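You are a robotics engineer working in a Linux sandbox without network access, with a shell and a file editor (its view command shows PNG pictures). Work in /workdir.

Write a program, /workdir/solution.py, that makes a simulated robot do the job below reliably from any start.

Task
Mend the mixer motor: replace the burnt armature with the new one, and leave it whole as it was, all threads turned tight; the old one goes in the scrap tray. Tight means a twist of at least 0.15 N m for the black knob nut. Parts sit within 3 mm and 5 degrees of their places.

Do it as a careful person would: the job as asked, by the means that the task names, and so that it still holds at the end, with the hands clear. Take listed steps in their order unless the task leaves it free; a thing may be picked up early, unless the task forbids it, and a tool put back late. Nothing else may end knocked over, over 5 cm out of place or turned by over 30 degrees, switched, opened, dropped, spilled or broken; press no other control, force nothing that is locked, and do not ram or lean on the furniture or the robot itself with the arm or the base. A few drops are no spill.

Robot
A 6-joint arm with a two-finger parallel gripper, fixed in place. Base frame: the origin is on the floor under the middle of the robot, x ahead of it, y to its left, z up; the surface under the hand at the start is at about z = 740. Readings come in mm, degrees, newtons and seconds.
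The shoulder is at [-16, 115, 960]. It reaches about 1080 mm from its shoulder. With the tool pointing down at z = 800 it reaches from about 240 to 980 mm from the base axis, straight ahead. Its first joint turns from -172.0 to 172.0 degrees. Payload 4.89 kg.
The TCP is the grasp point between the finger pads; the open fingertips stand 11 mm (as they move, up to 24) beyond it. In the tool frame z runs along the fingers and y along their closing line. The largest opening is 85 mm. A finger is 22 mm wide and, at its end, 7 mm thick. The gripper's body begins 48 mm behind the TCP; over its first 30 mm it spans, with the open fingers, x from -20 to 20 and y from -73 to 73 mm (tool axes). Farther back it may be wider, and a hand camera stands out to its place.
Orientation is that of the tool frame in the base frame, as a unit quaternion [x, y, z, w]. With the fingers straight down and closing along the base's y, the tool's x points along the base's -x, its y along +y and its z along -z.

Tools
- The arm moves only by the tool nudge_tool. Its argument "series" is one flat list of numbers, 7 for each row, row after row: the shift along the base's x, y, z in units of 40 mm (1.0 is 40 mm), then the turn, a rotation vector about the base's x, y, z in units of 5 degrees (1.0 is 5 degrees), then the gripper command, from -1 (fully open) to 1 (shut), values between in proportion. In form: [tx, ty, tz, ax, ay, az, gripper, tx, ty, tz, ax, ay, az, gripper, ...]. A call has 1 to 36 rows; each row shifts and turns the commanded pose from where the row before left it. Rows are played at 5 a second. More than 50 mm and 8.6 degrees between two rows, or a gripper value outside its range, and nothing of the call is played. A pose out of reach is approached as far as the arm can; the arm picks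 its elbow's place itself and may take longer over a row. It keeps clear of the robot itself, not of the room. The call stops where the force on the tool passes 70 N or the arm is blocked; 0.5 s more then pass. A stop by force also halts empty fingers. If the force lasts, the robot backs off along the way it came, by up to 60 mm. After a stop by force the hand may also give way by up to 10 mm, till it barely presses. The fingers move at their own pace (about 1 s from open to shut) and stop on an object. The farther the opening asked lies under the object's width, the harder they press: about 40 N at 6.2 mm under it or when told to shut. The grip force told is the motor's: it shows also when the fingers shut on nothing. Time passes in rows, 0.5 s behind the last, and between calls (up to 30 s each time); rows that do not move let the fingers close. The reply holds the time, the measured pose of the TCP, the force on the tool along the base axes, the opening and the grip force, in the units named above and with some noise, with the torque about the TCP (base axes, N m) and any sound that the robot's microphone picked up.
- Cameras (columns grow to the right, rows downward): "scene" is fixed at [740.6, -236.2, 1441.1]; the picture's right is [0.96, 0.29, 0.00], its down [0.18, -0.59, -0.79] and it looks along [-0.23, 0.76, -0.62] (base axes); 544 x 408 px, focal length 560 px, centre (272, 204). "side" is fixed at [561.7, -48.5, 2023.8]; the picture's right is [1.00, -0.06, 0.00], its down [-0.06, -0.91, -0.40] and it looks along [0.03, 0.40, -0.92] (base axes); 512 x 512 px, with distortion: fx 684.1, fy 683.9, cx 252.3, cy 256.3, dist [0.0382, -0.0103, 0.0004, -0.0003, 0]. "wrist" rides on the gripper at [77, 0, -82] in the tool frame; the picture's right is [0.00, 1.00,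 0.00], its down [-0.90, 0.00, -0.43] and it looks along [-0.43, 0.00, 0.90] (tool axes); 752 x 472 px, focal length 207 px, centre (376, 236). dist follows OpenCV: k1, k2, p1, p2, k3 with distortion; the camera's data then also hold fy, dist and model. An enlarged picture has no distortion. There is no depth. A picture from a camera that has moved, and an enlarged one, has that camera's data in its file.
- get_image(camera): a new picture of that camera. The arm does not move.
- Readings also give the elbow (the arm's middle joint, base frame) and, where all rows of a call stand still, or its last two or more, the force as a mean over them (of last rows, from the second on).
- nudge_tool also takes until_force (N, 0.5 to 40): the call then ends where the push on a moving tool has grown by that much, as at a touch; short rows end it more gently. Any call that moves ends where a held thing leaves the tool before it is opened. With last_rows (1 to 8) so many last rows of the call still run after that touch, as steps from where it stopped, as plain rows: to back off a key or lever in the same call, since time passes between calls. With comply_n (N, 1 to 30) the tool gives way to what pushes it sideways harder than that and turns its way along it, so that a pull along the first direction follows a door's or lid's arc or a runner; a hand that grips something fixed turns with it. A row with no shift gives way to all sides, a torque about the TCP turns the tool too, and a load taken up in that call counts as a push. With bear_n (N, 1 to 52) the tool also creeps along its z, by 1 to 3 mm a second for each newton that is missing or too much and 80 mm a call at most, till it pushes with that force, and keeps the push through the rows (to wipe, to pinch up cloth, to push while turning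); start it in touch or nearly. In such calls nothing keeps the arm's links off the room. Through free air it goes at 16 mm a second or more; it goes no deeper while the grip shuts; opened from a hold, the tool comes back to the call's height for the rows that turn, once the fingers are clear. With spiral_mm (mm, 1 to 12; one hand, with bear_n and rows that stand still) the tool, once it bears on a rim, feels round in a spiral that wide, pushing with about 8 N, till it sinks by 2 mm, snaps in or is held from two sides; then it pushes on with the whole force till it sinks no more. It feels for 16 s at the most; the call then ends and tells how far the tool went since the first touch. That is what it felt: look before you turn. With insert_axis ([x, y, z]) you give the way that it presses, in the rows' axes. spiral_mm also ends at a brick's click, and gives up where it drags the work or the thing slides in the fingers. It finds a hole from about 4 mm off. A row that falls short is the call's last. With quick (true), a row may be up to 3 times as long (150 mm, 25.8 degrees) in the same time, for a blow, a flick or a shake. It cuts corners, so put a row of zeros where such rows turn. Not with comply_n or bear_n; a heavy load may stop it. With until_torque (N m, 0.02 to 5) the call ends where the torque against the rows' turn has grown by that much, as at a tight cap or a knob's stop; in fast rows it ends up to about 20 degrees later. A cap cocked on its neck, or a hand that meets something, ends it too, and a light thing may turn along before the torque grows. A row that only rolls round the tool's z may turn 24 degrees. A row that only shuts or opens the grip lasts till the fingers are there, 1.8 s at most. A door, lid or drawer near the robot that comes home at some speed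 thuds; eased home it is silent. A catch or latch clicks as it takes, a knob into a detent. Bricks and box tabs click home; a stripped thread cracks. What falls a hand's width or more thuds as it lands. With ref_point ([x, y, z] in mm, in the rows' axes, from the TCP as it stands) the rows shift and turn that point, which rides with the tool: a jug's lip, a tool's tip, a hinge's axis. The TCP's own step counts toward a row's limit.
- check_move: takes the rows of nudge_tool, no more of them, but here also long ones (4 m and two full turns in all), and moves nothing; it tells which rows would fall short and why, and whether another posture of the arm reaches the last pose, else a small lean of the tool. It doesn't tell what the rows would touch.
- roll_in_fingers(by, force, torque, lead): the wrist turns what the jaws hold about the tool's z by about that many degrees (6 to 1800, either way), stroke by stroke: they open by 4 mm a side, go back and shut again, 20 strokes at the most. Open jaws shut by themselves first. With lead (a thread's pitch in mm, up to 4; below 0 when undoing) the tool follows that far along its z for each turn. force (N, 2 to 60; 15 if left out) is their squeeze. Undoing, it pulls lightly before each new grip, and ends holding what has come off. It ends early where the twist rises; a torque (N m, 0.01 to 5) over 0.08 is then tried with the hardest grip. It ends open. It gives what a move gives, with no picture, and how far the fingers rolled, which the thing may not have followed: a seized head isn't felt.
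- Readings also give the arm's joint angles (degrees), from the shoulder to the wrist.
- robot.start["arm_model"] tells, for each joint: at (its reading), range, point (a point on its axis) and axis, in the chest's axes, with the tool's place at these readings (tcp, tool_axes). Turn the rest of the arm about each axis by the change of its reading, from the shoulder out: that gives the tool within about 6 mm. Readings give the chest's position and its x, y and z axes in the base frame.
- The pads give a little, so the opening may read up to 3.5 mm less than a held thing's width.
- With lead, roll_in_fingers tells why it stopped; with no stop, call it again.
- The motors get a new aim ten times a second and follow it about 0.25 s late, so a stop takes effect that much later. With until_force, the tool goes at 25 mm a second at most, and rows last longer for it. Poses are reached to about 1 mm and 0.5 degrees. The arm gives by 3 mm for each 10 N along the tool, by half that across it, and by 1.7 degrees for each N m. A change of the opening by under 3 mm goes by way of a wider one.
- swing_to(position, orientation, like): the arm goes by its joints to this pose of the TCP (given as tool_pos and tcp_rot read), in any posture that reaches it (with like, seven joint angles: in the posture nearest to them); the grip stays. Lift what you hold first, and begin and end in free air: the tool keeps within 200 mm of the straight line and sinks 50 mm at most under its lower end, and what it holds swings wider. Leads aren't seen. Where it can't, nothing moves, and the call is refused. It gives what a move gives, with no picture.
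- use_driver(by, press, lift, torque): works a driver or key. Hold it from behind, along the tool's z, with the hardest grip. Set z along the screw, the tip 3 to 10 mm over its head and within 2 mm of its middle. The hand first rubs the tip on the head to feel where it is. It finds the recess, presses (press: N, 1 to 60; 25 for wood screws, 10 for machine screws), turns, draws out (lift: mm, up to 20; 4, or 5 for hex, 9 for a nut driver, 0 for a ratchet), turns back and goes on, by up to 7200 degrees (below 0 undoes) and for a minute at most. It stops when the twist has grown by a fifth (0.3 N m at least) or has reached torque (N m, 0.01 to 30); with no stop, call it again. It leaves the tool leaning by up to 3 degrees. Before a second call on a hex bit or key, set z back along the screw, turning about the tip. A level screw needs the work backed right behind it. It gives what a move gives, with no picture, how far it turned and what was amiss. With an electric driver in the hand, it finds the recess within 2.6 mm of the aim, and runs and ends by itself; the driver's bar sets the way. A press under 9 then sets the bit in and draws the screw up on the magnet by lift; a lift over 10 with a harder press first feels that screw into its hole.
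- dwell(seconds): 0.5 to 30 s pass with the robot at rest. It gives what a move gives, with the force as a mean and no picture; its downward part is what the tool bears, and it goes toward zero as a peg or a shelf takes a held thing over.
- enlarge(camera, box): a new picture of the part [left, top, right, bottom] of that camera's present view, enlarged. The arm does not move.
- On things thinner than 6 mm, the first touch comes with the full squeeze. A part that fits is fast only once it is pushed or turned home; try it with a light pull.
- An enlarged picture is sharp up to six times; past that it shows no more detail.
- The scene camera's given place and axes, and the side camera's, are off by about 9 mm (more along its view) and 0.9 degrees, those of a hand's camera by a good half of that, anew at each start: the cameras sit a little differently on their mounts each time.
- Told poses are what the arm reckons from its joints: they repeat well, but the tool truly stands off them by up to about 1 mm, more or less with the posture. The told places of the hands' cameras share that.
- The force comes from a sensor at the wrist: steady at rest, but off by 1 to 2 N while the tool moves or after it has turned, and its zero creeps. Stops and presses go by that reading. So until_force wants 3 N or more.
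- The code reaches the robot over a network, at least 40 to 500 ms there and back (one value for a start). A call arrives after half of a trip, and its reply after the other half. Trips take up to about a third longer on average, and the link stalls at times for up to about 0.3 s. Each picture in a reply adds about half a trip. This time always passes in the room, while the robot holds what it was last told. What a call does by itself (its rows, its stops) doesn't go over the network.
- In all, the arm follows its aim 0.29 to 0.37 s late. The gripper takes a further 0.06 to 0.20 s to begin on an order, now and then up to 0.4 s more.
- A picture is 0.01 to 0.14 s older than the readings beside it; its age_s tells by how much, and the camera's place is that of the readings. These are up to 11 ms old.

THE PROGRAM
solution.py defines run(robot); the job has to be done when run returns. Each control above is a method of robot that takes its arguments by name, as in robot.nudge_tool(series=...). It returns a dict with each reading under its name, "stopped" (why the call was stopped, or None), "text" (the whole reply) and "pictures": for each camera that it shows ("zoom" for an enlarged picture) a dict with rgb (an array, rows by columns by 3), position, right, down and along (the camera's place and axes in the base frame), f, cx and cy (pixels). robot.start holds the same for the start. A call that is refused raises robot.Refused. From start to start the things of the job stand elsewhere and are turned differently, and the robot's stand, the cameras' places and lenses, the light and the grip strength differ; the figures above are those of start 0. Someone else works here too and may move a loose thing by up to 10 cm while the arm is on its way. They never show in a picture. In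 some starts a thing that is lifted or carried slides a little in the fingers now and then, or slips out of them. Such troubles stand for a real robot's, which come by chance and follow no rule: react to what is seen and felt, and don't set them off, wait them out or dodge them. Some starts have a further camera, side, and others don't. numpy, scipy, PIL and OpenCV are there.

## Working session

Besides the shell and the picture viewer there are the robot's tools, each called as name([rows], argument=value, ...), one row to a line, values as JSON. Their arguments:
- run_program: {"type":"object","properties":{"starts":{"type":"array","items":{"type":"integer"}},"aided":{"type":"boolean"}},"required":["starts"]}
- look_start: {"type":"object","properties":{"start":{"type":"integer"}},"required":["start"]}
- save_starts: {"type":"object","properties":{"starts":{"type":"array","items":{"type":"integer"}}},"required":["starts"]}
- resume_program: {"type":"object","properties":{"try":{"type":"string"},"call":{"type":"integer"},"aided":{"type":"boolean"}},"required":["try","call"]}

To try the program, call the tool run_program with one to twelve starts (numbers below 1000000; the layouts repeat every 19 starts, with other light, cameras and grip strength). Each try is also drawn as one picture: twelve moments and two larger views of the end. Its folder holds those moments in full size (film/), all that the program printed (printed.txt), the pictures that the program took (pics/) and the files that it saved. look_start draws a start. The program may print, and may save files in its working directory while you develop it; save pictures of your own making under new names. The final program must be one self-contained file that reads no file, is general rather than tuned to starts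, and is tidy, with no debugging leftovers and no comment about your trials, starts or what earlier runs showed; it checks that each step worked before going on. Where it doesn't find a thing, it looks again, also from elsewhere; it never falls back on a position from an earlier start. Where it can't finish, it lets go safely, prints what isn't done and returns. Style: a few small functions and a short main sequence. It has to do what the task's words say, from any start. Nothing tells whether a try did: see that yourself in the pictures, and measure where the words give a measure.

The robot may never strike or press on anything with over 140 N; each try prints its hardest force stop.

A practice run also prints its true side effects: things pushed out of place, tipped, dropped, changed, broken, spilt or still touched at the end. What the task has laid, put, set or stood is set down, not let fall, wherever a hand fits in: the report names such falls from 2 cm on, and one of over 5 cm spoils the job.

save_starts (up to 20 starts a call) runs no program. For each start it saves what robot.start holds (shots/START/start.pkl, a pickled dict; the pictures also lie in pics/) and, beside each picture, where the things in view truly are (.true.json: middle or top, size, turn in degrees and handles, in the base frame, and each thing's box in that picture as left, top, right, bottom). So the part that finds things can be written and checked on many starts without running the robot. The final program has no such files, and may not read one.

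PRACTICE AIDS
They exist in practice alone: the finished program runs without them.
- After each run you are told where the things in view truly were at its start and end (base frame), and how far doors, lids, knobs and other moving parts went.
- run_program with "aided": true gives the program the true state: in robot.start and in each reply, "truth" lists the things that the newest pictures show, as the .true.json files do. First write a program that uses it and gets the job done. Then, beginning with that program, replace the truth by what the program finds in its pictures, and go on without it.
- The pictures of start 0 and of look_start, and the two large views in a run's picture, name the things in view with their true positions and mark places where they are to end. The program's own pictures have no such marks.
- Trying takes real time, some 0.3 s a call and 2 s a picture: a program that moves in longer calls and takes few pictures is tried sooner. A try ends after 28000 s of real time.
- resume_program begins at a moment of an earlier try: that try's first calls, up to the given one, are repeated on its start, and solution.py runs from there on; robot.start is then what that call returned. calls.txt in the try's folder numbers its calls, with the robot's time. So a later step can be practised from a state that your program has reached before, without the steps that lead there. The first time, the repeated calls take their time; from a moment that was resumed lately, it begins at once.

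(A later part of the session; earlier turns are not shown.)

```bash
cd /workdir && wc -l src/*.py dev/*.py && cat build.sh && cat src/geom.py src/things.py src/arm.py
```

```text
  110 src/arm.py
  171 src/bench.py
  122 src/geom.py
  309 src/job.py
   84 src/things.py
  200 src/vision.py
   55 dev/base.py
   24 dev/cases.py
   38 dev/exp.py
   14 dev/fast.py
   31 dev/hooks.py
   40 dev/lib.py
   96 dev/measure.py
    9 dev/mont.py
    9 dev/see.py
   10 dev/show.py
   13 dev/slides.py
   26 dev/spy.py
    8 dev/sub.py
   11 dev/t1.py
   19 dev/t10.py
   11 dev/t11.py
   19 dev/t12.py
   15 dev/t2.py
   17 dev/t3.py
   43 dev/t4.py
   13 dev/t5.py
   16 dev/t6.py
   19 dev/t7.py
   16 dev/t8.py
   22 dev/t9.py
 1590 total
#!/bin/bash
cd /workdir; cat src/{geom,things,arm,vision,bench,job}.py "$@" > solution.py; python -m pyflakes solution.py 2>/dev/null; python -c "import solution"; wc -l solution.py
import itertools

import cv2
import numpy as np
from scipy.spatial.distance import cdist
from scipy.spatial.transform import Rotation

X, Y, Z = np.eye(3)
TABLE = 740.0
STUDS = (40, -40)
PITCH, THREAD, TIGHT = 0.8, 5.0, 0.25
PADS, SPREAD, ROOMS = 15.7, 14, (5, 0.5)
ATTEMPTS, STEEPEST = 5, 63


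# ---------------------------------------------------------------- poses (4 x 4, mm and degrees)

def shift(by):
    pose = np.eye(4)
    pose[:3, 3] = by
    return pose


def turn(by):
    pose = np.eye(4)
    pose[:3, :3] = cv2.Rodrigues(np.radians(by))[0]
    return pose


def moved(pose, points):
    return points @ pose[:3, :3].T + pose[:3, 3]


def rotvec(pose):
    return Rotation.from_matrix(pose[:3, :3]).as_rotvec(degrees=True)


def unit(vectors):
    return vectors / (np.linalg.norm(vectors, axis=-1, keepdims=True) + 1e-12)


def wrap(angle):
    return (angle + 180) % 360 - 180


def bearing(vector):
    return np.degrees(np.arctan2(vector[1], vector[0]))


def angle_between(a, b):
    return np.degrees(np.arccos(np.clip(unit(a) @ unit(b), -1, 1)))


inverse, norm = np.linalg.inv, np.linalg.norm


# ---------------------------------------------------------------- shapes

DIRECTIONS = 12
WARM, RED, DARK, GREY = range(DIRECTIONS, DIRECTIONS + 4)
SPRAY = unit(np.random.default_rng(0).normal(size=(4000, 3)))


def ring(x, y, z, radius):
    """Points of a level circle, each with its tangent."""
    a = np.linspace(0, 2 * np.pi, int(16 + 2 * radius), endpoint=False)
    return np.c_[x + radius * np.cos(a), y + radius * np.sin(a), z + 0 * a, -np.sin(a), np.cos(a), 0 * a]


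def line(a, b):
    """Points of a straight edge, each with its tangent."""
    points = np.linspace(a, b, int(5 + norm(b - a) / 3))[1:-1]
    return np.c_[points, np.tile(unit(b - a), (len(points), 1))]


class Solid:
    """A convex body: its bounding planes, its sharp edges and points strewn over its skin."""

    def __init__(self, middle, half, normals, offsets, edges, colour, cone=None):
        self.planes = np.c_[normals, -offsets - normals @ middle]
        rays = SPRAY[:int(20 + half @ np.roll(half, 1) / 4)] * half
        self.skin = middle + rays / (rays @ normals.T / offsets).max(1, keepdims=True)
        self.edges, self.colour, self.cone = np.vstack(edges), colour, cone

    def outline(self, eye):
        """The sharp edges and, for a round body, the two lines that bound it as seen from the eye."""
        if self.cone is None:
            return self.edges
        foot, top, r0, r1 = self.cone
        sight = eye - foot
        cosine = (r0 + (r1 - r0) * sight[2] / (top - foot)[2]) / (norm(sight[:2]) + 1e-9)
        if abs(cosine) >= 1:
            return self.edges
        sides = [turn(Z * (bearing(sight) + s * np.degrees(np.arccos(cosine))))[:3, 0] for s in (1, -1)]
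        return np.vstack([self.edges] + [line(foot + r0 * side, top + r1 * side) for side in sides])

    def hides(self, points, eye):
        here = points @ self.planes[:, :3].T + self.planes[:, 3] + 0.15
        there = self.planes @ np.r_[eye, 1] + 0.15
        cross = here / (here - there + 1e-12)
        enter = np.where(here > 0, np.where(there > 0, 2, cross), 0).max(1)
        leave = np.where((here <= 0) & (there > 0), cross, 1).min(1)
        return enter < leave

    def distance(self, points):
        return (points @ self.planes[:, :3].T + self.planes[:, 3]).max(1)


def block(xs, ys, zs, colour=GREY):
    corners = np.array(list(itertools.product(xs, ys, zs)), float)
    half = np.ptp(corners, axis=0) / 2
    edges = [line(a, b) for a, b in itertools.combinations(corners, 2) if (a != b).sum() == 1]
    return Solid(corners.mean(0), half, np.r_[np.eye(3), -np.eye(3)], np.r_[half, half], edges, colour)


def drum(zs, radii, colour=GREY, x=0.0):
    (z0, z1), (r0, r1) = zs, np.broadcast_to(radii, 2)
    foot, top, radius = np.array([x, 0, z0]), np.array([x, 0, z1]), (r0 + r1) / 2
    sides = unit(ring(0, 0, (r0 - r1) / (z1 - z0), 1)[:, :3])
    offsets = np.r_[0.985 * radius * norm(sides[:, :2], axis=1), (z1 - z0) / 2, (z1 - z0) / 2]
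    return Solid((foot + top) / 2, np.array([radius, radius, (z1 - z0) / 2]), np.vstack([sides, Z, -Z]), offsets,
                 [ring(x, 0, z0, r0), ring(x, 0, z1, r1)], colour, (foot, top, r0, r1))


class Thing:
    """Solids with further edges (marks). A part has holds: poses where the fingers take it by its width along y.
    Tilts are the rotation vectors with which it may be found, rests those with which it is set down for a new grip."""

    def __init__(self, name, solids, marks=(), round=False, holds=(), width=None, tilts=(0 * X,), rests=(),
                 pose=np.eye(4)):
        self.name, self.solids, self.marks, self.round = name, solids, list(marks), round
        self.holds, self.width, self.tilts, self.rests, self.pose = holds, width, tilts, rests, pose
        self.skin = np.vstack([solid.skin for solid in solids])
        self.colours = np.concatenate([[solid.colour] * len(solid.skin) for solid in solids])
        self.centre = Z * (self.skin[:, 2].min() + self.skin[:, 2].max()) / 2
        self.radius = norm(self.skin - self.centre, axis=1).max()

    @property
    def middle(self):
        return moved(self.pose, self.centre)

    def outline(self, eye):
        edges = np.vstack([solid.outline(moved(inverse(self.pose), eye)) for solid in self.solids] + self.marks)
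        return np.c_[moved(self.pose, edges[:, :3]), edges[:, 3:] @ self.pose[:3, :3].T]

    def distance(self, points):
        points = moved(inverse(self.pose), points)
        return np.min([solid.distance(points) for solid in self.solids], axis=0)


def in_sight(points, eye, things):
    seen = np.ones(len(points), bool)
    for thing in things:
        local = moved(inverse(thing.pose), np.vstack([points, eye]))
        for solid in thing.solids:
            seen[seen] = ~solid.hides(local[:-1][seen], local[-1])
    return seen


def pair(xs, ys, zs, colour=GREY):
    """A block and its twin, half a turn away."""
    return [block(np.multiply(xs, side), np.multiply(ys, side), zs, colour) for side in (1, -1)]


def walls(x, y, thickness, height, colour):
    return (pair((-x, x), (y - thickness, y), (0, height), colour)
            + pair((x - thickness, x), (-y, y), (0, height), colour))


def make_frame():
    return Thing("motor frame", [block((-48, 48), (-35, 35), (36, 66))] + pair((32.5, 48), (-12, 12), (10, 98))
                 + [drum((98, 117), 2.4, x=x) for x in STUDS], [ring(0, 0, 66, 21.6)])


def make_bridge():
    return Thing("bearing bridge", pair((9, 49.8), (-11.9, 11.9), (14, 24)) + [drum((14, 27), 12)]
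                 + pair((14.7, 30.7), (-7, 7), (0, 14), DARK),
                 [ring(0, 0, 27, 7), ring(0, 0, 27, 4.45)] + [ring(x, 0, 24, 3.6) for x in STUDS],
                 holds=[shift(18 * Z)] + [shift([x, 0, 12]) @ turn(X * a) for x in (27, -27) for a in (90, -90)],
                 width=24, tilts=[*np.outer((0, 35, 71, 90, 135, 180), X), 30 * Y, 90 * Y], rests=(90 * Y, -90 * Y))


def make_nut():
    return Thing("knob nut", [drum((0, 8.6), 7, DARK), drum((8.6, 20), 12.1, DARK)],
                 [ring(0, 0, z, 2.95) for z in (0, 20)],
                 round=True, holds=[shift(13 * Z)], width=24, tilts=np.outer((0, 30, 58, 90, 120, 150, 180), X), rests=(0 * X, 90 * X))


def make_armature(name, copper):
    return Thing(name, [drum((0, 112.8), 4), drum((112.8, 114), (4, 2.8)), drum((25.6, 56), 20.45),
                        drum((17.5, 20.6), (15.1, 17.7), copper), drum((20.6, 60.3), 17.7, copper),
                        drum((60.3, 69), (17.7, 11.3), copper), drum((69, 85), 11.4, copper)], [ring(0, 0, 85, 8.8)],
                 round=True, holds=[shift(78 * Z)], width=22.8, tilts=np.outer(range(0, 109, 18), X), rests=[90 * X])


def make_tray():
    return Thing("scrap tray", walls(85, 47.5, 2, 30, RED) + [block((-85, 85), (-47.5, 47.5), (0, 3), RED)])


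def make_hand(pose, gap, whole=True):
    tip, pad = np.interp(gap, [0, 24, 50, 70, 85], [24, 23.7, 20.8, 16, 11]), gap / 2
    return Thing("hand", pair((-11, 11), (pad, pad + 7), (tip - 42, tip))
                 + pair((-8, 8), (pad + 7, pad + 14), (tip - 42, tip - 5))
                 + pair((-19, 19), (pad + 2, pad + 30), (tip - 75, tip - 42))
                 + [block((-20, 20), (-65, 65), (-80, -42))]
                 + whole * [drum((-200, -78), 45), block((55, 100), (-23, 23), (-115, -72))], pose=pose)


# ---------------------------------------------------------------- the arm

class Mishap(Exception):
    """A step did not work out; it may be tried again."""


def hand_pose(position, heading, lean=(0, 0, 0)):
    """Fingers down, the hand camera looking along the heading, then leaned by a level rotation vector."""
    return shift(position) @ turn(lean) @ turn(Z * heading) @ turn(Y * 180)


def heading_and_lean(pose):
    lean = unit(np.cross(-Z, pose[:3, 2])) * angle_between(-Z, pose[:3, 2])
    return bearing(-(turn(-lean) @ pose)[:3, 0]), lean


class Arm:
    def __init__(self, robot):
        self.robot, self.reading, self.model = robot, robot.start, robot.start["arm_model"]
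        self.chest = shift(self.reading["chest position"])
        self.chest[:3, :3] = np.transpose(self.reading["chest axes"])
        self.base = moved(self.chest, np.array(self.model["point"][0]))
        self.aim, self.opening = self.pose, self.gap

    @property
    def pose(self):
        pose = shift(self.reading["tool_pos"])
        pose[:3, :3] = Rotation.from_quat(self.reading["tcp_rot"]).as_matrix()
        return pose

    @property
    def gap(self):
        return self.reading["finger_gap"]

    @property
    def pinching(self):
        return self.gap > 4 and self.reading["grasp_force"] > 5

    def wrist_turn(self, pose):
        """Roughly the last joint's angle at this pose."""
        return wrap(bearing(pose[:3, 3] - self.base) - 11 - heading_and_lean(pose)[0])

    def reaches(self, pose):
        """Whether the arm gets there with some room left in every joint."""
        model, goal = self.model, inverse(self.chest) @ pose
        home = shift(model["tcp"])
        home[:3, :3] = np.transpose(model["tool_axes"])
        joints, (low, high) = np.array(model["at"]), np.transpose(model["range"])
        joints[0], joints[-1] = bearing(pose[:3, 3] - self.base) - 11, self.wrist_turn(pose)
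        room = np.minimum(10, (high - low) / 2)
        for _ in range(20):
            chain, hinges = np.eye(4), []
            for point, axis, angle in zip(np.array(model["point"]), np.array(model["axis"]), joints - model["at"]):
                hinges.append((moved(chain, point), chain[:3, :3] @ axis))
                chain = chain @ shift(point) @ turn(axis * angle) @ shift(-point)
            tool = chain @ home
            error = np.r_[goal[:3, 3] - tool[:3, 3], 200 * np.radians(rotvec(goal @ inverse(tool)))]
            if norm(error) < 0.5:
                return True
            slopes = np.array([np.r_[np.cross(axis, tool[:3, 3] - point), 200 * axis] for point, axis in hinges])
            step = np.degrees(np.linalg.solve(slopes @ slopes.T + 50 * np.eye(len(joints)), slopes @ error))
            joints = np.clip(joints + step * min(1, 25 / abs(step).max()), low + room, high - room)
        return False

    def path(self, start, end, step=45.0):
        """Poses, one a row, along a straight line; the wrist turns the way that its range allows."""
        (h0, lean0), (h1, lean1) = heading_and_lean(start), heading_and_lean(end)
        rough = self.wrist_turn(start) - self.wrist_turn(end)
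        sweep = rough + wrap(h1 - h0 - rough)
        way = end[:3, 3] - start[:3, 3]
        rows = int(max(norm(way) / step, (abs(sweep) + norm(lean1 - lean0)) / 8.4)) + 1
        return [hand_pose(start[:3, 3] + t * way, h0 + t * sweep, lean0 + t * (lean1 - lean0))
                for t in np.arange(1, rows + 1) / rows]

    def play(self, poses, **options):
        """Go through the poses; True if a force or a torque ended the move early."""
        for first in range(0, len(poses), 36):
            series = []
            for pose in poses[first:first + 36]:
                series += [*(pose[:3, 3] - self.aim[:3, 3]) / 40, *rotvec(pose @ inverse(self.aim)) / 5,
                           np.clip(1 - self.opening / 42.5, -1, 1)]
                self.aim = pose
            self.reading = self.robot.nudge_tool(series=[round(float(v), 5) for v in series], **options)
            stopped, short = self.reading["stopped"], "out of reach" in self.reading["text"]
            if stopped or short or "bear_n" in options:
                self.aim = self.pose
            if short or stopped and "asked" not in stopped and "bear_n" not in options:
                raise Mishap(stopped or "a pose was out of reach")
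            if stopped:
                return True
        return False

    def go(self, *waypoints, step=45.0, **options):
        legs = zip((self.aim, *waypoints), waypoints)
        return self.play([pose for start, end in legs for pose in self.path(start, end, step)], **options)

    def settle(self, pose, within=0.5):
        """Go to a pose near by and take out what the joints leave over."""
        for _ in range(4):
            self.go(pose)
            off, twist = self.pose[:3, 3] - pose[:3, 3], rotvec(self.pose @ inverse(pose))
            if norm(off[:2]) < within and norm(twist) < 0.4:
                return
            self.aim = shift(pose[:3, 3] + 0.7 * off) @ turn(0.7 * twist) @ shift(-pose[:3, 3]) @ pose

    def grip(self, opening):
        self.opening = opening
        self.play([self.aim])
```

```bash
cd /workdir && cat src/vision.py
```

```text
# ---------------------------------------------------------------- seeing

def told_pose(picture):
    pose = shift(picture["position"])
    pose[:3, :3] = Rotation.from_matrix(np.c_[picture["right"], picture["down"], picture["along"]]).as_matrix()
    return pose


class View:
    """A picture from a camera that stands off its told pose by the mount; the hand hides a part of it."""

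    def __init__(self, picture, mount, hand):
        self.rgb, self.f = picture["rgb"].astype(np.float32), picture["f"]
        self.centre, self.size = np.array([picture["cx"], picture["cy"]]) - 0.5, np.array(self.rgb.shape[1::-1])
        self.told, self.mount, self.hand = told_pose(picture), mount, hand
        tone = cv2.GaussianBlur(16 * np.sqrt(self.rgb), (0, 0), 0.8)
        dx, dy = cv2.Sobel(tone, -1, 1, 0) / 8, cv2.Sobel(tone, -1, 0, 1) / 8
        self.grain = np.dstack([(dy * dy - dx * dx).sum(2), (-2 * dx * dy).sum(2)])

    @property
    def pose(self):
        return self.told @ self.mount

    def pixels(self, points):
        seen = moved(inverse(self.pose), points)
        return seen[..., :2] / np.maximum(seen[..., 2:], 1) * self.f + self.centre

    def scale(self, point):
        """Pixels for each mm at this point."""
        return self.f / max(moved(inverse(self.pose), point)[2], 30)

    def shows(self, points, things):
        inside = (abs(self.pixels(points) - self.size / 2) < self.size / 2 - 3).all(1)
        return inside & in_sight(points, self.pose[:3, 3], [self.hand, *things])

    def covered(self, things):
        mask = np.zeros(self.rgb.shape[:2], np.uint8)
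        for thing in things:
            for solid in thing.solids:
                corners = np.clip(self.pixels(moved(thing.pose, solid.edges[:, :3])), -9999, 9999)
                cv2.fillConvexPoly(mask, cv2.convexHull(corners.astype(np.int32)), 1)
        return mask > 0

    def evidence(self, slack, known=()):
        """Maps of how well each pixel, give or take the slack, suits each edge direction and each colour.
        What lies on known things counts less, what lies on the hand not at all."""
        power = norm(self.grain, axis=2) + 1e-6
        strength, spot = np.clip((np.sqrt(power) - 3) / 8, 0, 1), np.ones((int(slack / 2) * 2 + 1,) * 2, np.uint8)
        edges = [np.clip(self.grain @ np.float32([np.cos(a), np.sin(a)]) / power, 0, 1) ** 4 * strength
                 for a in np.arange(DIRECTIONS) * 2 * np.pi / DIRECTIONS]
        edges = np.dstack([cv2.GaussianBlur(cv2.dilate(edge, spot), (0, 0), slack / 3) for edge in edges])
        r, g, b = cv2.split(cv2.GaussianBlur(self.rgb, (0, 0), 1) + 1)
        ruddy, yellowness = (r > 1.5 * b) & (r > 1.15 * g), (g - b) / np.maximum(r - b, 1)
        dark = (r < 0.6 * np.percentile(g, 70)) & ~ruddy
        maps = np.dstack([edges - edges.mean(2, keepdims=True), ruddy & (yellowness > 0.3),
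                          ruddy & (yellowness < 0.3), dark, -np.float32(ruddy)])
        maps[self.covered(known)] *= 0.7
        maps[self.covered([self.hand])] = 0
        maps[[0, -1]] = maps[:, [0, -1]] = 0
        return maps

    def read(self, maps, points, channels, offsets):
        """The maps' values at the points (columns) when these are shifted by each offset (rows)."""
        x, y, depth = (np.float32(moved(inverse(self.pose), points).T)[:, None]
                       + np.float32((offsets @ self.pose[:3, :3]).T)[:, :, None].copy())
        (width, height), (cx, cy), scale = self.size.tolist(), self.centre.tolist(), self.f / np.maximum(depth, 1)
        u = (x * scale + cx + 0.5).clip(0, width - 1).astype(np.int32)
        v = (y * scale + cy + 0.5).clip(0, height - 1).astype(np.int32)
        return maps.take((v * width + u) * maps.shape[2] + channels)

    def tangents(self, edges):
        return unit(self.pixels(edges[:, :3] + 0.1 * edges[:, 3:]) - self.pixels(edges[:, :3]))

    def shares(self, edges):
        """Weights with which edges that coincide in the picture count once."""
        spots = self.pixels(edges[:, :3]) / self.scale(edges[0, :3])
        return 1 / np.maximum(1 - cdist(spots, spots) / 3, 0).sum(1)

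    def match(self, edges, reach):
        """For each point of the edges: how far across it the picture has a like edge, and how strong that is."""
        (tu, tv), steps = self.tangents(edges).T[:, :, None], np.arange(-reach - 1, reach + 1.1, 0.5)
        u, v = self.pixels(edges[:, :3]).T[:, :, None]
        grain = cv2.remap(self.grain, np.float32(u + steps * tv), np.float32(v - steps * tu), cv2.INTER_CUBIC)
        along = grain[..., 0] * (tu * tu - tv * tv) + grain[..., 1] * 2 * tu * tv
        profile = np.sqrt(np.maximum(3 * along - 2 * norm(grain, axis=2), 0))
        before, here, after = profile[:, :-2], profile[:, 1:-1], profile[:, 2:]
        strength = ((here > before) & (here >= after)) * np.clip((here - 2) / 10, 0, 1)
        best = np.arange(len(edges)), (strength * np.exp(-1.5 * (steps[1:-1] / reach) ** 2)).argmax(1)
        between = (after - before)[best] / np.maximum((2 * here - before - after)[best], 1e-6)
        return steps[1:-1][best[1]] + 0.25 * np.clip(between, -1, 1), strength[best]


def put(things, pose):
    """Move things as one, so that the first of them has this pose."""
    move = pose @ inverse(things[0].pose)
    for thing in things:
        thing.pose = move @ thing.pose


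def grid(half, step, a=X, b=Y):
    ticks = np.arange(-int(half / step), int(half / step) + 1) * step
    points = (ticks[:, None, None] * a + ticks[:, None] * b).reshape(-1, 3)
    return points[norm(points, axis=1) <= half]


def search(things, view, poses, offsets, step, known=()):
    """Poses for the first of the things out of all poses at all offsets, the best looking first."""
    maps, found = view.evidence(max(2, step * view.scale(poses[0][:3, 3])), known), []
    skin = np.vstack([np.c_[moved(thing.pose, thing.skin), thing.colours] for thing in things])
    skin, nearness = skin[::len(skin) // 200 + 1], np.interp(norm(offsets[:, :2], axis=1), [60, 200], [1, 0.8])
    for pose in poses:
        move = pose @ inverse(things[0].pose)
        eye = moved(inverse(move), view.pose[:3, 3])
        edges = np.vstack([thing.outline(eye) for thing in things])
        edges = edges[::len(edges) // 700 + 1]
        edges = edges[in_sight(edges[:, :3], eye, things)]
        edges = np.c_[moved(move, edges[:, :3]), edges[:, 3:] @ move[:3, :3].T]
        lengths = np.cumsum(view.shares(edges))
        edges = edges[np.searchsorted(lengths, np.linspace(0, lengths[-1], 120))]
        directions = np.round(bearing(view.tangents(edges).T) * DIRECTIONS / 180).astype(int) % DIRECTIONS
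        rating = view.read(maps, edges[:, :3], directions, offsets).mean(1)
        spots = skin[in_sight(skin[:, :3], eye, things)]
        colours = spots[:, 3].astype(int)
        rating += view.read(maps, moved(move, spots[:, :3]), colours, offsets) @ (0.3 / (np.bincount(colours) + 5))[colours]
        rating *= np.sqrt(lengths[-1]) * nearness
        for _ in range(3):
            best = rating.argmax()
            found.append((rating[best], shift(offsets[best]) @ pose))
            rating[norm(offsets - offsets[best], axis=1) < 3 * step] = -1
    return [pose for _, pose in sorted(found, key=lambda entry: -entry[0])]


def seen_edges(things, view, others):
    edges = np.vstack([thing.outline(view.pose[:3, 3]) for thing in things])
    return edges[view.shows(edges[:, :3], [*things, *others])]


def fit(things, views, others, freedom, axes=np.eye(4), reach=10, mount_freedom=(0,) * 6):
    """Move the things as one, and the camera on its mount, till their edges lie on those of the pictures.
    A freedom tells how far the three shifts and the three turns may roughly go."""
    stiffness, total = 1 / (np.r_[freedom, mount_freedom] + 1e-4) ** 2, np.zeros(12)
    for reach in np.geomspace(reach, 2, 10):
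        pivot = shift(things[0].middle - axes[:3, 3]) @ axes
        matrix, vector = np.diag(stiffness), -stiffness * total
        for view in views:
            edges = seen_edges(things, view, others)
            if len(edges) < 10:
                continue
            points, across = edges[:, :3], view.tangents(edges)[:, ::-1] * [1, -1]
            offsets, strengths = view.match(edges, reach)
            pull = ((view.pixels(points + 0.1 * np.eye(3)[:, None]) - view.pixels(points)) * across).sum(2).T / 0.1
            slopes = np.hstack([sign * part @ frame[:3, :3] for sign, frame in ((1, pivot), (-1, view.pose))
                                for part in (pull, np.radians(np.cross(points - frame[:3, 3], pull)))])
            weighted = slopes.T * 0.2 * strengths / (1 + (3 * offsets / reach) ** 2)
            matrix, vector = matrix + weighted @ slopes, vector + weighted @ offsets
        step = np.linalg.solve(matrix, vector)
        total += step
        put(things, pivot @ shift(step[:3]) @ turn(step[3:6]) @ inverse(pivot) @ things[0].pose)
        views[0].mount[:] = views[0].mount @ shift(step[6:9]) @ turn(step[9:])


def likeness(things, view, others):
    """The share of the things' edges that the picture bears out, and how much edge speaks for them on balance."""
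    edges, eye = seen_edges(things, view, others), view.pose[:3, 3]
    if len(edges) < 10:
        return 0, 0
    hidden = in_sight(np.vstack([thing.outline(eye)[:, :3] for thing in things]), eye, things).sum() / len(edges) - 1
    strengths, shares = view.match(edges, np.clip(0.5 * view.scale(things[0].middle), 1, 3))[1], view.shares(edges)
    borne = np.minimum(3 * strengths, 1) @ shares
    return borne / shares.sum() / (1 + 0.15 * hidden), borne - 0.4 * shares.sum()


def recognise(things, views, others, guesses, freedom, axes=np.eye(4)):
    """Fit the things from each guess, then from shaken copies of the best; returns the share that they end with."""
    first, tried, dice = things[0], [], np.random.default_rng(0)
    for guess in [*guesses, *[None] * 12]:
        if guess is None:
            shake, pivot = 0.4 * dice.normal(0, freedom), shift(first.middle - axes[:3, 3]) @ axes
            guess = pivot @ shift(shake[:3]) @ turn(shake[3:]) @ inverse(pivot) @ first.pose
        put(things, guess)
        fit(things, views, others, freedom, axes, reach=max(4, 2 * views[0].scale(first.middle)))
        shares, balances = zip(*[likeness(things, view, others) for view in views])
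        tried.append((sum(balances), min(shares), first.pose))
        _, share, pose = max(tried, key=lambda entry: entry[0])
        put(things, pose)
    return share


def calibrate(things, views):
    """Find the things and the camera's true mount from views spread evenly round them."""
    guess = things[0].pose
    places = np.array([search(things, view, [guess], grid(22, 1.2), 1.2)[0][:3, 3] for view in views])
    put(things, shift(places.mean(0) - guess[:3, 3]) @ guess)
    errors = [(places.mean(0) - place) @ view.pose[:3, :3] for place, view in zip(places, views)]
    views[0].mount[:] = views[0].mount @ shift(np.mean(errors, axis=0))
    for reach in (24, 10):
        fit(things, views, [], (5, 5, 0, 0, 0, 5), reach=reach, mount_freedom=(6, 6, 6, 0.7, 0.7, 0.7))
    return min(likeness(things, view, [])[0] for view in views)
```

```bash
cd /workdir && cat src/bench.py src/job.py
```

```text
# ---------------------------------------------------------------- finding things and getting about

ON_A_LEVEL, AT_ANY_HEIGHT = (5, 5, 0, 0, 0, 5), (5, 5, 6, 0, 0, 5)
IN_THE_FINGERS, ANYHOW = (3, 0.5, 3, 0.5, 5, 0.5), (9, 9, 15, 12, 12, 12)
LIKE = 0.55


def best_places(thing, poses):
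    """The thing's middle at the first few poses that lie well apart."""
    places = []
    for place in (moved(pose, thing.centre) for pose in poses):
        if all(norm((place - other)[:2]) > 30 for other in places):
            places.append(place)
    return places[:6]


def resting(thing, place, tilts):
    """The poses, at these tilts, in which the thing touches the table with its middle over the place."""
    poses, step = [], min(20, 600 / thing.radius)
    for tilt in tilts:
        for yaw in np.arange(0, 360 if norm(tilt) % 180 else step if thing.round else 180, step):
            pose = turn(Z * yaw) @ turn(tilt) @ shift(-thing.centre)
            poses.append(shift(on_table(place) - Z * moved(pose, thing.skin)[:, 2].min()) @ pose)
    return poses


def guess_poses(part, view, middle, depths=(-30, 0, 30, 60)):
    """The best looking poses of the part near the line of sight through the middle, and the best at each tilt."""
    offsets = np.vstack([grid(12 + 0.3 * part.radius, 2) + depth * unit(middle - view.pose[:3, 3]) for depth in depths])
    poses = [shift(middle - moved(pose, part.centre)) @ pose for pose in resting(part, middle, part.tilts)]
    found = search([part], view, poses, offsets, 2)
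    return found[:8] + list({tuple(pose[2, :3].round(2)): pose for pose in reversed(found)}.values())


def on_table(point):
    return np.r_[point[:2], TABLE]


class Bench:
    """The arm, the things whose places are known, and the one in the hand with its pose there."""

    def __init__(self, robot):
        self.robot, self.arm, self.camera = robot, Arm(robot), robot.start["pictures"]["wrist"]
        self.told_mount, self.mount = inverse(self.arm.pose) @ told_pose(self.camera), np.eye(4)
        self.things, self.held, self.in_hand = [], None, None

    @property
    def holding(self):
        return self.held is not None and self.arm.pinching and abs(self.arm.gap - self.held.width) < 2.5

    def others(self, *things):
        if self.held:
            self.held.pose = self.arm.pose @ self.in_hand
        return [thing for thing in self.things if thing not in things]

    def look(self, point, half):
        """The hand camera's view of this far round the point."""
        camera = self.camera
        x, y, depth = moved(inverse(self.arm.pose @ self.told_mount @ self.mount), point)
        size, scale = camera["rgb"].shape[1::-1], camera["f"] / max(depth, 50)
        middle = np.clip([x * scale + camera["cx"], y * scale + camera["cy"]], 0, size)
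        box = np.clip(middle + np.array([[-1], [1]]) * max(half * scale, 36), 0, size).astype(int)
        picture = self.robot.enlarge(camera="wrist", box=box.ravel().tolist())["pictures"]["zoom"]
        return View(picture, self.mount, make_hand(told_pose(picture) @ inverse(self.told_mount), self.arm.gap, False))

    def hop(self, goal):
        """Go to a pose, rising over whatever stands on the way."""
        arm = self.arm
        body = make_hand(np.eye(4), max(arm.gap, arm.opening)).skin
        if self.held:
            body = np.vstack([body, moved(self.in_hand, self.held.skin)])
        poses, heights = [arm.aim] + arm.path(arm.aim, goal, 20), []
        obstacles = [(thing.middle, moved(thing.pose, thing.skin)) for thing in self.others(self.held)]
        for pose in poses:
            points = moved(pose, body)
            floor = np.full(len(points), TABLE + (25 if self.held else 135))
            for middle, skin in obstacles:
                over = norm((points - middle)[:, :2], axis=1) < norm((skin - middle)[:, :2], axis=1).max() + 30
                floor[over] = np.maximum(floor[over], skin[:, 2].max() + 12)
            heights.append(pose[2, 3] + max(0, (floor - points[:, 2]).max()))
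        heights = np.minimum(np.maximum.accumulate(heights), np.maximum.accumulate(heights[::-1])[::-1])
        way = [shift(Z * (height - pose[2, 3])) @ pose for pose, height in zip(poses, heights)]
        arm.go(*way, goal, step=25 if self.held else 45)

    def hover(self, point, side=0):
        """Go high over the point, or as near to that as the arm reaches."""
        out = (point - self.arm.base) * [1, 1, 0]
        self.arm.opening = self.arm.opening if self.held else 85
        for distance in np.arange(max(norm(out), 450), 300, -30):
            pose = hand_pose(on_table(self.arm.base) + distance * unit(out) + 300 * Z, bearing(out) + side) @ shift(50 * X)
            if self.arm.reaches(pose):
                return self.hop(pose)

    def glimpse(self, things):
        """The places where the scene camera seems to show the things."""
        picture = self.robot.get_image(camera="scene")["pictures"]["scene"]
        view = View(picture, np.eye(4), make_hand(self.arm.pose, self.arm.gap))
        along, eye = view.pose[:3, 2:].T
        middle, offsets = eye + along * (TABLE - eye[2]) / along[2], grid(700, 7)
        offsets = offsets[norm(middle + offsets - on_table(self.arm.base), axis=1) < 1100]
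        offsets = offsets[view.shows(middle + offsets, [])]
        return best_places(things[0], search(things, view, resting(things[0], middle, things[0].tilts), offsets, 7))

    def find(self, things, near=None):
        """Look from above for things that belong together: round where they were, then elsewhere."""
        first, was, near = things[0], things[0].pose, things[0].middle if near is None else near
        for side, elsewhere in ((0, False), (100, False), (0, True), (-100, False), (-100, True)):
            for place in self.glimpse(things) if elsewhere else [near]:
                self.hover(place, side)
                if self.confirm(things, place) or any(self.confirm(things, at) for at in self.scan(things, place)):
                    self.things += [thing for thing in things if thing not in self.things]
                    put(things, first.pose @ turn(180 * Z * (first.pose[:3, 0] @ was[:3, 0] < 0)))
                    return
        put(things, was)
        raise Mishap(f"the {first.name} is not to be seen")

    def scan(self, things, place):
        """Where round this place the hand camera seems to show the things; a part may lie on top of something."""
        first, others, place, offsets = things[0], self.others(*things), on_table(place), grid(200, 4)
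        if first.holds:
            raised = np.vstack([offsets + height * Z for height in (30, 65, 105)])
            borne = np.min([other.distance(place + raised) for other in others], axis=0) < 25
            offsets = np.vstack([offsets, raised[borne]])
        poses, metal = resting(first, place, first.tilts), [other for other in others if GREY in other.colours]
        return best_places(first, search(things, self.look(place, 190), poses, offsets, 4, metal))

    def confirm(self, things, middle):
        """Whether a close look bears out that the things are about here; a part must show from two sides."""
        first, others = things[0], self.others(*things)
        view = self.look(middle, first.radius + (35 if first.holds else 60))
        if not first.holds:
            guesses = search(things, view, resting(first, middle, first.tilts), grid(40, 2), 2)[:5]
            share = recognise(things, [view], others, guesses, AT_ANY_HEIGHT)
            put(things, shift((TABLE - first.pose[2, 3]) * Z) @ first.pose)
            return share > 1.2 * LIKE
        if recognise(things, [view], others, guess_poses(first, view, middle), ANYHOW) < 0.9 * LIKE:
            return False
        self.hover(first.middle, 100 if self.arm.wrist_turn(self.arm.aim) > -50 else -50)
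        second, sight = self.look(first.middle, first.radius + 35), unit(first.middle - view.pose[:3, 3])
        guesses = search(things, second, [first.pose], np.arange(-50, 50)[:, None] * sight, 1.5)[:1]
        guesses += guess_poses(first, second, moved(guesses[0], first.centre), depths=[0])
        return (recognise(things, [view, second], others, guesses, ANYHOW) > LIKE
                and moved(first.pose, first.skin)[:, 2].min() > TABLE - 4
                and all(norm(other.middle - first.middle) > 12 for other in others if other.holds))

    def check(self, thing, freedom=ON_A_LEVEL):
        """Whether the thing is about where it is thought to be; if so, its pose is brought up to date."""
        was, view = thing.pose, self.look(thing.middle, thing.radius + 15)
        guesses = [was] + search([thing], view, [was], grid(12, 1), 1)
        if recognise([thing], [view], self.others(thing), guesses, freedom) > LIKE:
            return True
        thing.pose = was
        return False

    def check_hand(self, target=None):
        """See how the held thing sits in the fingers by now, and just where its target under it stands."""
        thing = self.held
        if not self.holding:
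            raise Mishap(f"the {thing.name} has slipped out")
        view, others = self.look(moved(self.arm.pose, 35 * Z), 55), self.others(thing)
        tool = view.hand.pose
        thing.pose, pads = tool @ self.in_hand, tool @ shift(PADS * Z)
        poses = [pads @ turn(Y * angle) @ inverse(pads) @ thing.pose for angle in range(-60, 61, 4)]
        guesses = [thing.pose] + search([thing], view, poses, grid(22, 1, tool[:3, 0], tool[:3, 2]), 1)[:8]
        if recognise([thing], [view], others, guesses, IN_THE_FINGERS, tool) < LIKE:
            raise Mishap(f"the {thing.name} is not to be seen in the fingers")
        self.in_hand = inverse(tool) @ thing.pose
        if target:
            fit([target], [view], self.others(target), (1, 1, 0, 0, 0, 1), reach=6)


# ---------------------------------------------------------------- taking and putting

def awkwardness(arm, pose):
    """Grows as the hand leans, most of all away from the robot, and as the wrist winds up."""
    lean, away = angle_between(-Z, pose[:3, 2]), -pose[:2, 2] @ unit((pose[:3, 3] - arm.base)[:2])
    if lean > STEEPEST or abs(pose[2, 1]) > 0.35:
        return np.inf
    return lean ** 2 / 30 + 100 * max(away, 0) + 300 * abs(pose[2, 1]) + arm.wrist_turn(pose) ** 2 / 1000


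def handiest(bench, thing, poses, room):
    """The least awkward of these hand poses that the arm can come down to with some room round the hand."""
    body, others = make_hand(np.eye(4), thing.width + SPREAD).skin, bench.others(thing)
    for cost, pose in sorted(((awkwardness(bench.arm, pose), pose) for pose in poses), key=lambda entry: entry[0]):
        if cost == np.inf:
            break
        points = np.vstack([moved(pose, body) + lift * Z for lift in (0, 20, 50)])
        points = points[points[:, 2] < TABLE + 140]
        if ((points[:, 2] > TABLE - 2).all() and all((other.distance(points) > room).all() for other in others)
                and bench.arm.reaches(pose) and bench.arm.reaches(shift(100 * Z) @ pose)):
            return pose


def variants(thing, poses):
    return [pose @ turn(Z * spin) for pose in poses for spin in range(0, 360, 15 if thing.round else 360)]


def grasps(thing):
    """Hand poses, in the thing's own frame, in which just the pads touch it."""
    hand = make_hand(np.eye(4), thing.width + 1).skin
    for hold, slant, sign in itertools.product(thing.holds, (0, 10, 20, 30, 45, 60, 75, 90, 120, 135, 150), (1, -1)):
        slanted = shift(4.5 * np.sin(np.radians(slant)) * Z) @ turn(Y * (180 - sign * slant)) @ shift(-PADS * Z)
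        if thing.distance(moved(thing.pose @ hold @ slanted, hand)).min() > -0.6:
            yield from (hold @ turn(Z * spin) @ slanted for spin in range(0, 360, 15 if thing.round else 180))


def plan_grasp(bench, thing, goals):
    """A hand pose at the thing with which it can also be put at one of the goals, or None."""
    tips = np.array(list(itertools.product((-11, 11), (-19, 19), [PADS + 8])))
    goals, options = variants(thing, goals), []
    downs = np.array([-goal[2, :3] for goal in goals])
    for grasp in grasps(thing):
        lean = angle_between(downs, grasp[:3, 2]).min()
        if lean < STEEPEST:
            options.append((awkwardness(bench.arm, thing.pose @ grasp) + max(lean - 30, 0) ** 2 / 8, grasp))
    options = [grasp for cost, grasp in sorted(options, key=lambda entry: entry[0]) if cost < np.inf]
    for room, grasp in itertools.product(ROOMS, options):
        for pose in (thing.pose, min(goals, key=lambda goal: awkwardness(bench.arm, goal @ grasp))):
            grasp = shift(pose[2, :3] * max(0, TABLE + 1 - moved(pose @ grasp, tips)[:, 2].min())) @ grasp
        if all(handiest(bench, thing, [pose @ grasp for pose in poses], room) is not None
               for poses in ([thing.pose], goals)):
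            return thing.pose @ grasp


def grip(bench, thing, goals):
    """Come down over the thing, looking at it on the way, and shut the fingers on it."""
    arm, seen = bench.arm, False
    for _ in range(5):
        pose = plan_grasp(bench, thing, goals)
        if pose is None:
            raise Mishap(f"the hand can't get at the {thing.name}")
        above = shift(55 * Z) @ pose
        if seen and norm((above - arm.aim)[:3, 3]) < 15 and norm(rotvec(above @ inverse(arm.aim))) < 20:
            break
        arm.opening = 70
        bench.hop(above)
        seen = bench.check(thing)
        if not seen:
            raise Mishap(f"the {thing.name} is no longer where it was")
    arm.opening = thing.width + SPREAD
    arm.settle(shift(45 * Z) @ pose)
    if arm.go(pose, step=5, until_force=6) and arm.pose[2, 3] > pose[2, 3] + 2:
        raise Mishap(f"the fingers met something over the {thing.name}")
    arm.settle(pose)
    arm.grip(0)
    if abs(arm.gap - thing.width) > 2.5:
        raise Mishap(f"the fingers did not get the {thing.name}")


def roll(bench, by, torque):
    """Turn the nut in the fingers till something ends that; returns what did, and how far it has turned."""
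    arm, turned = bench.arm, 0
    for _ in range(6):
        arm.reading = bench.robot.roll_in_fingers(by=by, lead=float(np.sign(by) * PITCH), torque=torque)
        arm.aim, turned = arm.pose, turned + abs(arm.reading["fingers rolled"])
        arm.opening = 0 if arm.pinching else arm.gap
        if arm.reading["stopped"]:
            break
    return arm.reading["stopped"] or "", turned


def take(bench, thing, goals, threaded):
    grip(bench, thing, goals)
    in_hand = inverse(bench.arm.pose) @ thing.pose
    if threaded and "still held" not in roll(bench, -1800, 0.6)[0]:
        raise Mishap(f"the {thing.name} has not come off into the fingers")
    bench.held, bench.in_hand = thing, in_hand


def aim_at(bench, goals):
    poses = [goal @ inverse(bench.in_hand) for goal in variants(bench.held, goals)]
    for room in ROOMS:
        pose = handiest(bench, bench.held, poses, room)
        if pose is not None:
            return pose
    raise Mishap(f"the hand can't get the {bench.held.name} to its place")


def lift(bench, height):
    if bench.arm.go(shift(height * Z) @ bench.arm.aim, step=5, until_force=15):
        raise Mishap(f"the {bench.held.name} is caught")


def release(bench):
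    arm, thing = bench.arm, bench.held
    thing.pose, bench.held = arm.pose @ bench.in_hand, None
    arm.grip(arm.gap + SPREAD)
    arm.go(shift(55 * Z) @ arm.aim, step=15)


def set_down(bench, goals):
    thing = bench.held
    bench.hop(shift(25 * Z) @ aim_at(bench, goals))
    bench.check_hand()
    pose = aim_at(bench, goals)
    bench.arm.go(shift(25 * Z) @ pose, shift(8 * Z) @ pose, step=10)
    if not bench.arm.go(shift(-8 * Z) @ pose, step=1.5, until_force=4) or bench.arm.pose[2, 3] > pose[2, 3] + 5:
        raise Mishap(f"the {thing.name} has not met the table where it should")
    release(bench)
    thing.pose = pose @ bench.in_hand


def insert(bench, frame, seat, heights):
    """Line the held thing up over its seat in the frame at each of these heights, and let it down onto that."""
    arm, thing = bench.arm, bench.held
    pose = aim_at(bench, [frame.pose @ seat])
    bench.hop(shift(heights[0] * Z) @ pose)
    seat = inverse(frame.pose) @ pose @ bench.in_hand
    for height in heights:
        if arm.go(shift(height * Z) @ pose, step=5, until_force=8):
            raise Mishap(f"the {thing.name} met something over its place")
        bench.check_hand(frame)
        pose = frame.pose @ seat @ inverse(bench.in_hand)
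        arm.settle(shift(height * Z) @ pose)
    arm.go(shift(-5 * Z) @ pose, step=1.5, until_force=6)
    if arm.pose[2, 3] > pose[2, 3] + 2.5:
        arm.play([arm.aim], bear_n=8, spiral_mm=4, insert_axis=[0, 0, -1])
    if abs(arm.pose[2, 3] - pose[2, 3]) > 2.5:
        arm.go(shift(heights[0] * Z) @ arm.aim, step=10)
        raise Mishap(f"the {thing.name} has not gone home")
    release(bench)
    thing.pose = frame.pose @ seat


def lay_down(bench, tray, goals):
    """Stand the slanted armature on its tip in the tray, and let it swing down in the fingers till it lies."""
    arm, thing = bench.arm, bench.held
    bench.hop(shift(70 * Z) @ aim_at(bench, [tray.pose @ goal for goal in goals]))
    if not bench.check(tray):
        raise Mishap("the tray is no longer where it was")
    bench.check_hand()
    pose = aim_at(bench, [tray.pose @ goal for goal in goals])
    bench.hop(shift(12 * Z) @ pose)
    if not arm.go(shift(-12 * Z) @ pose, step=2.5, until_force=4):
        raise Mishap("the armature has not met the tray's floor")
    axis = (pose @ bench.in_hand)[:3, 2]
    tilts = np.radians(np.linspace(angle_between(Z, axis), 86, 12))
    heights = np.maximum(78 * np.cos(tilts) + 4 * np.sin(tilts), 52 * np.cos(tilts) + 20.5 * np.sin(tilts))
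    runs = np.cumsum(heights[:-1] * np.diff(tilts))
    arm.play([shift(run * unit(axis * [1, 1, 0]) + (height - heights[0]) * Z) @ arm.aim
              for run, height in zip(runs, heights[1:])], until_force=15)
    release(bench)


# ---------------------------------------------------------------- the job

class Repair:
    def __init__(self, robot):
        self.bench = Bench(robot)
        self.frame, self.bridge, self.nuts = make_frame(), make_bridge(), [make_nut(), make_nut()]
        self.old, self.new = make_armature("burnt armature", DARK), make_armature("new armature", RED)
        self.tray, self.stand = make_tray(), Thing("armature stand", [drum((0, 18), 36, WARM)], round=True)
        self.seats = {self.bridge: shift(84 * Z), self.old: shift(10 * Z), self.new: shift(10 * Z),
                      **{nut: shift([x, 0, 108]) for nut, x in zip(self.nuts, STUDS)}}

    def survey(self):
        bench, frame = self.bench, self.frame
        parts, nest = [self.bridge, self.old, *self.nuts], Thing("motor", walls(62, 48, 11.5, 20, WARM))
        nest.pose, self.new.pose = frame.pose, self.stand.pose @ shift(6 * Z)
        for part in parts:
            part.pose = frame.pose @ self.seats[part]
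        groups, bench.things = ([self.tray], [self.stand, self.new], [nest, frame, *parts]), []
        for things, places in zip(groups, [bench.glimpse(things) for things in groups]):
            bench.find(things, places[0])
        views, ahead = [], bearing(frame.middle - bench.arm.base) - 11
        for side, stud in zip((-135, -45, 45, 135), 2 * STUDS):
            bench.hop(hand_pose(moved(frame.pose, np.array([0.6 * stud, 0, 175])), ahead + side))
            views.append(bench.look(frame.middle + 25 * Z, 68))
        if calibrate([frame, *parts], views) < LIKE:
            raise Mishap("the views of the motor don't agree")

    def free_spot(self, thing):
        """A bare place on the table between the motor and the robot."""
        bench = self.bench
        front = on_table(self.frame.middle + 130 * unit(on_table(bench.arm.base) - on_table(self.frame.middle)))
        bench.hover(front)
        view, points, spots = bench.look(front, 220), front + grid(230, 4), front + grid(140, 10)
        busy = view.read(view.evidence(4), np.zeros((1, 3)), np.arange(DARK), points).max(1) > 0.45
        busy |= ~view.shows(points, bench.others(thing))
        room = cdist(spots, points[busy]).min(1, initial=999) - thing.radius
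        cost = norm(spots - front, axis=1) + norm(spots - thing.middle, axis=1) + 10 * np.maximum(50 - room, 0)
        return spots[cost.argmin()]

    def off_seat(self, thing):
        return norm((thing.pose - self.frame.pose @ self.seats[thing])[:3, 3])

    def pick_up(self, thing, goals):
        """Get the thing into the fingers so that it can go to one of the goals, if need be by way of the table."""
        bench = self.bench
        if bench.held:
            return
        if plan_grasp(bench, thing, goals) is None:
            rests = resting(thing, self.free_spot(thing), thing.rests)
            self.take_out(thing, rests)
            set_down(bench, rests)
        self.take_out(thing, goals)

    def take_out(self, thing, goals):
        mounted = self.off_seat(thing) < 8
        take(self.bench, thing, goals, mounted and thing in self.nuts)
        lift(self.bench, 45 if mounted and thing not in self.nuts else 18)
        self.bench.check_hand()

    def park(self, thing):
        goals = [shift(self.free_spot(thing)) @ turn(Z * bearing(self.frame.pose[:3, 0]))]
        self.pick_up(thing, goals)
        set_down(self.bench, goals)
        if not self.bench.check(thing):
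            raise Mishap(f"the {thing.name} does not stand where it was set down")

    def scrap(self, thing):
        bench, tray = self.bench, self.tray
        goals = [turn(Z * yaw) @ shift([-58, 0, 6]) @ turn(Y * tilt) for yaw in (0, 180) for tilt in (30, 55)]
        bench.find([tray])
        self.pick_up(thing, [tray.pose @ goal for goal in goals])
        lay_down(bench, tray, goals)
        bench.find([thing])
        if (abs(moved(inverse(tray.pose), thing.middle)) > [60, 35, 32]).any():
            raise Mishap(f"the {thing.name} does not lie in the tray")

    def mount(self, thing):
        nut = thing in self.nuts
        seat = shift(THREAD * Z * nut) @ self.seats[thing]
        self.pick_up(thing, [self.frame.pose @ seat])
        insert(self.bench, self.frame, seat, (22, 12) if nut else (52, 34) if thing is self.bridge else (118, 48))
        if nut:
            self.tighten(thing)
        if not self.bench.check(thing, (2, 2, 5, 0, 0, 2)) or self.off_seat(thing) > 3:
            raise Mishap(f"the {thing.name} does not sit in its place")

    def tighten(self, nut):
        bench = self.bench
        grip(bench, nut, [nut.pose])
        why, turned = roll(bench, 1800, TIGHT)
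        bench.arm.opening = nut.width + SPREAD
        bench.arm.go(bench.arm.aim, shift(55 * Z) @ bench.arm.aim, step=15)
        if "torque asked for" not in why or turned < 0.7 * 360 * THREAD / PITCH:
            raise Mishap("the nut has not run down and come tight")
        nut.pose = shift(-THREAD * Z) @ nut.pose

    def recover(self, thing):
        bench, arm = self.bench, self.bench.arm
        if bench.holding:
            return lift(bench, 20)
        bench.others()
        bench.held = None
        if arm.pinching:
            arm.go(shift(-50 * Z) @ arm.aim, step=2.5, until_force=5)
        arm.grip(min(85, max(arm.gap + SPREAD, 36)))
        if thing:
            bench.find([thing])

    def do(self, step, *things):
        for attempt in range(ATTEMPTS):
            try:
                if attempt:
                    self.recover(*things or [None])
                return step(*things)
            except Mishap as mishap:
                print(f"{step.__name__}: {mishap}")
        raise Mishap("gave up")


def run(robot):
    job = Repair(robot)
    try:
        job.do(job.survey)
        for thing in (*job.nuts, job.bridge):
            job.do(job.park, thing)
        job.do(job.scrap, job.old)
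        job.do(job.mount, job.new)
        job.do(job.mount, job.bridge)
        for nut in job.nuts:
            job.do(job.mount, nut)
    except Mishap:
        print("not done")
    job.bench.hover(job.frame.middle)
```

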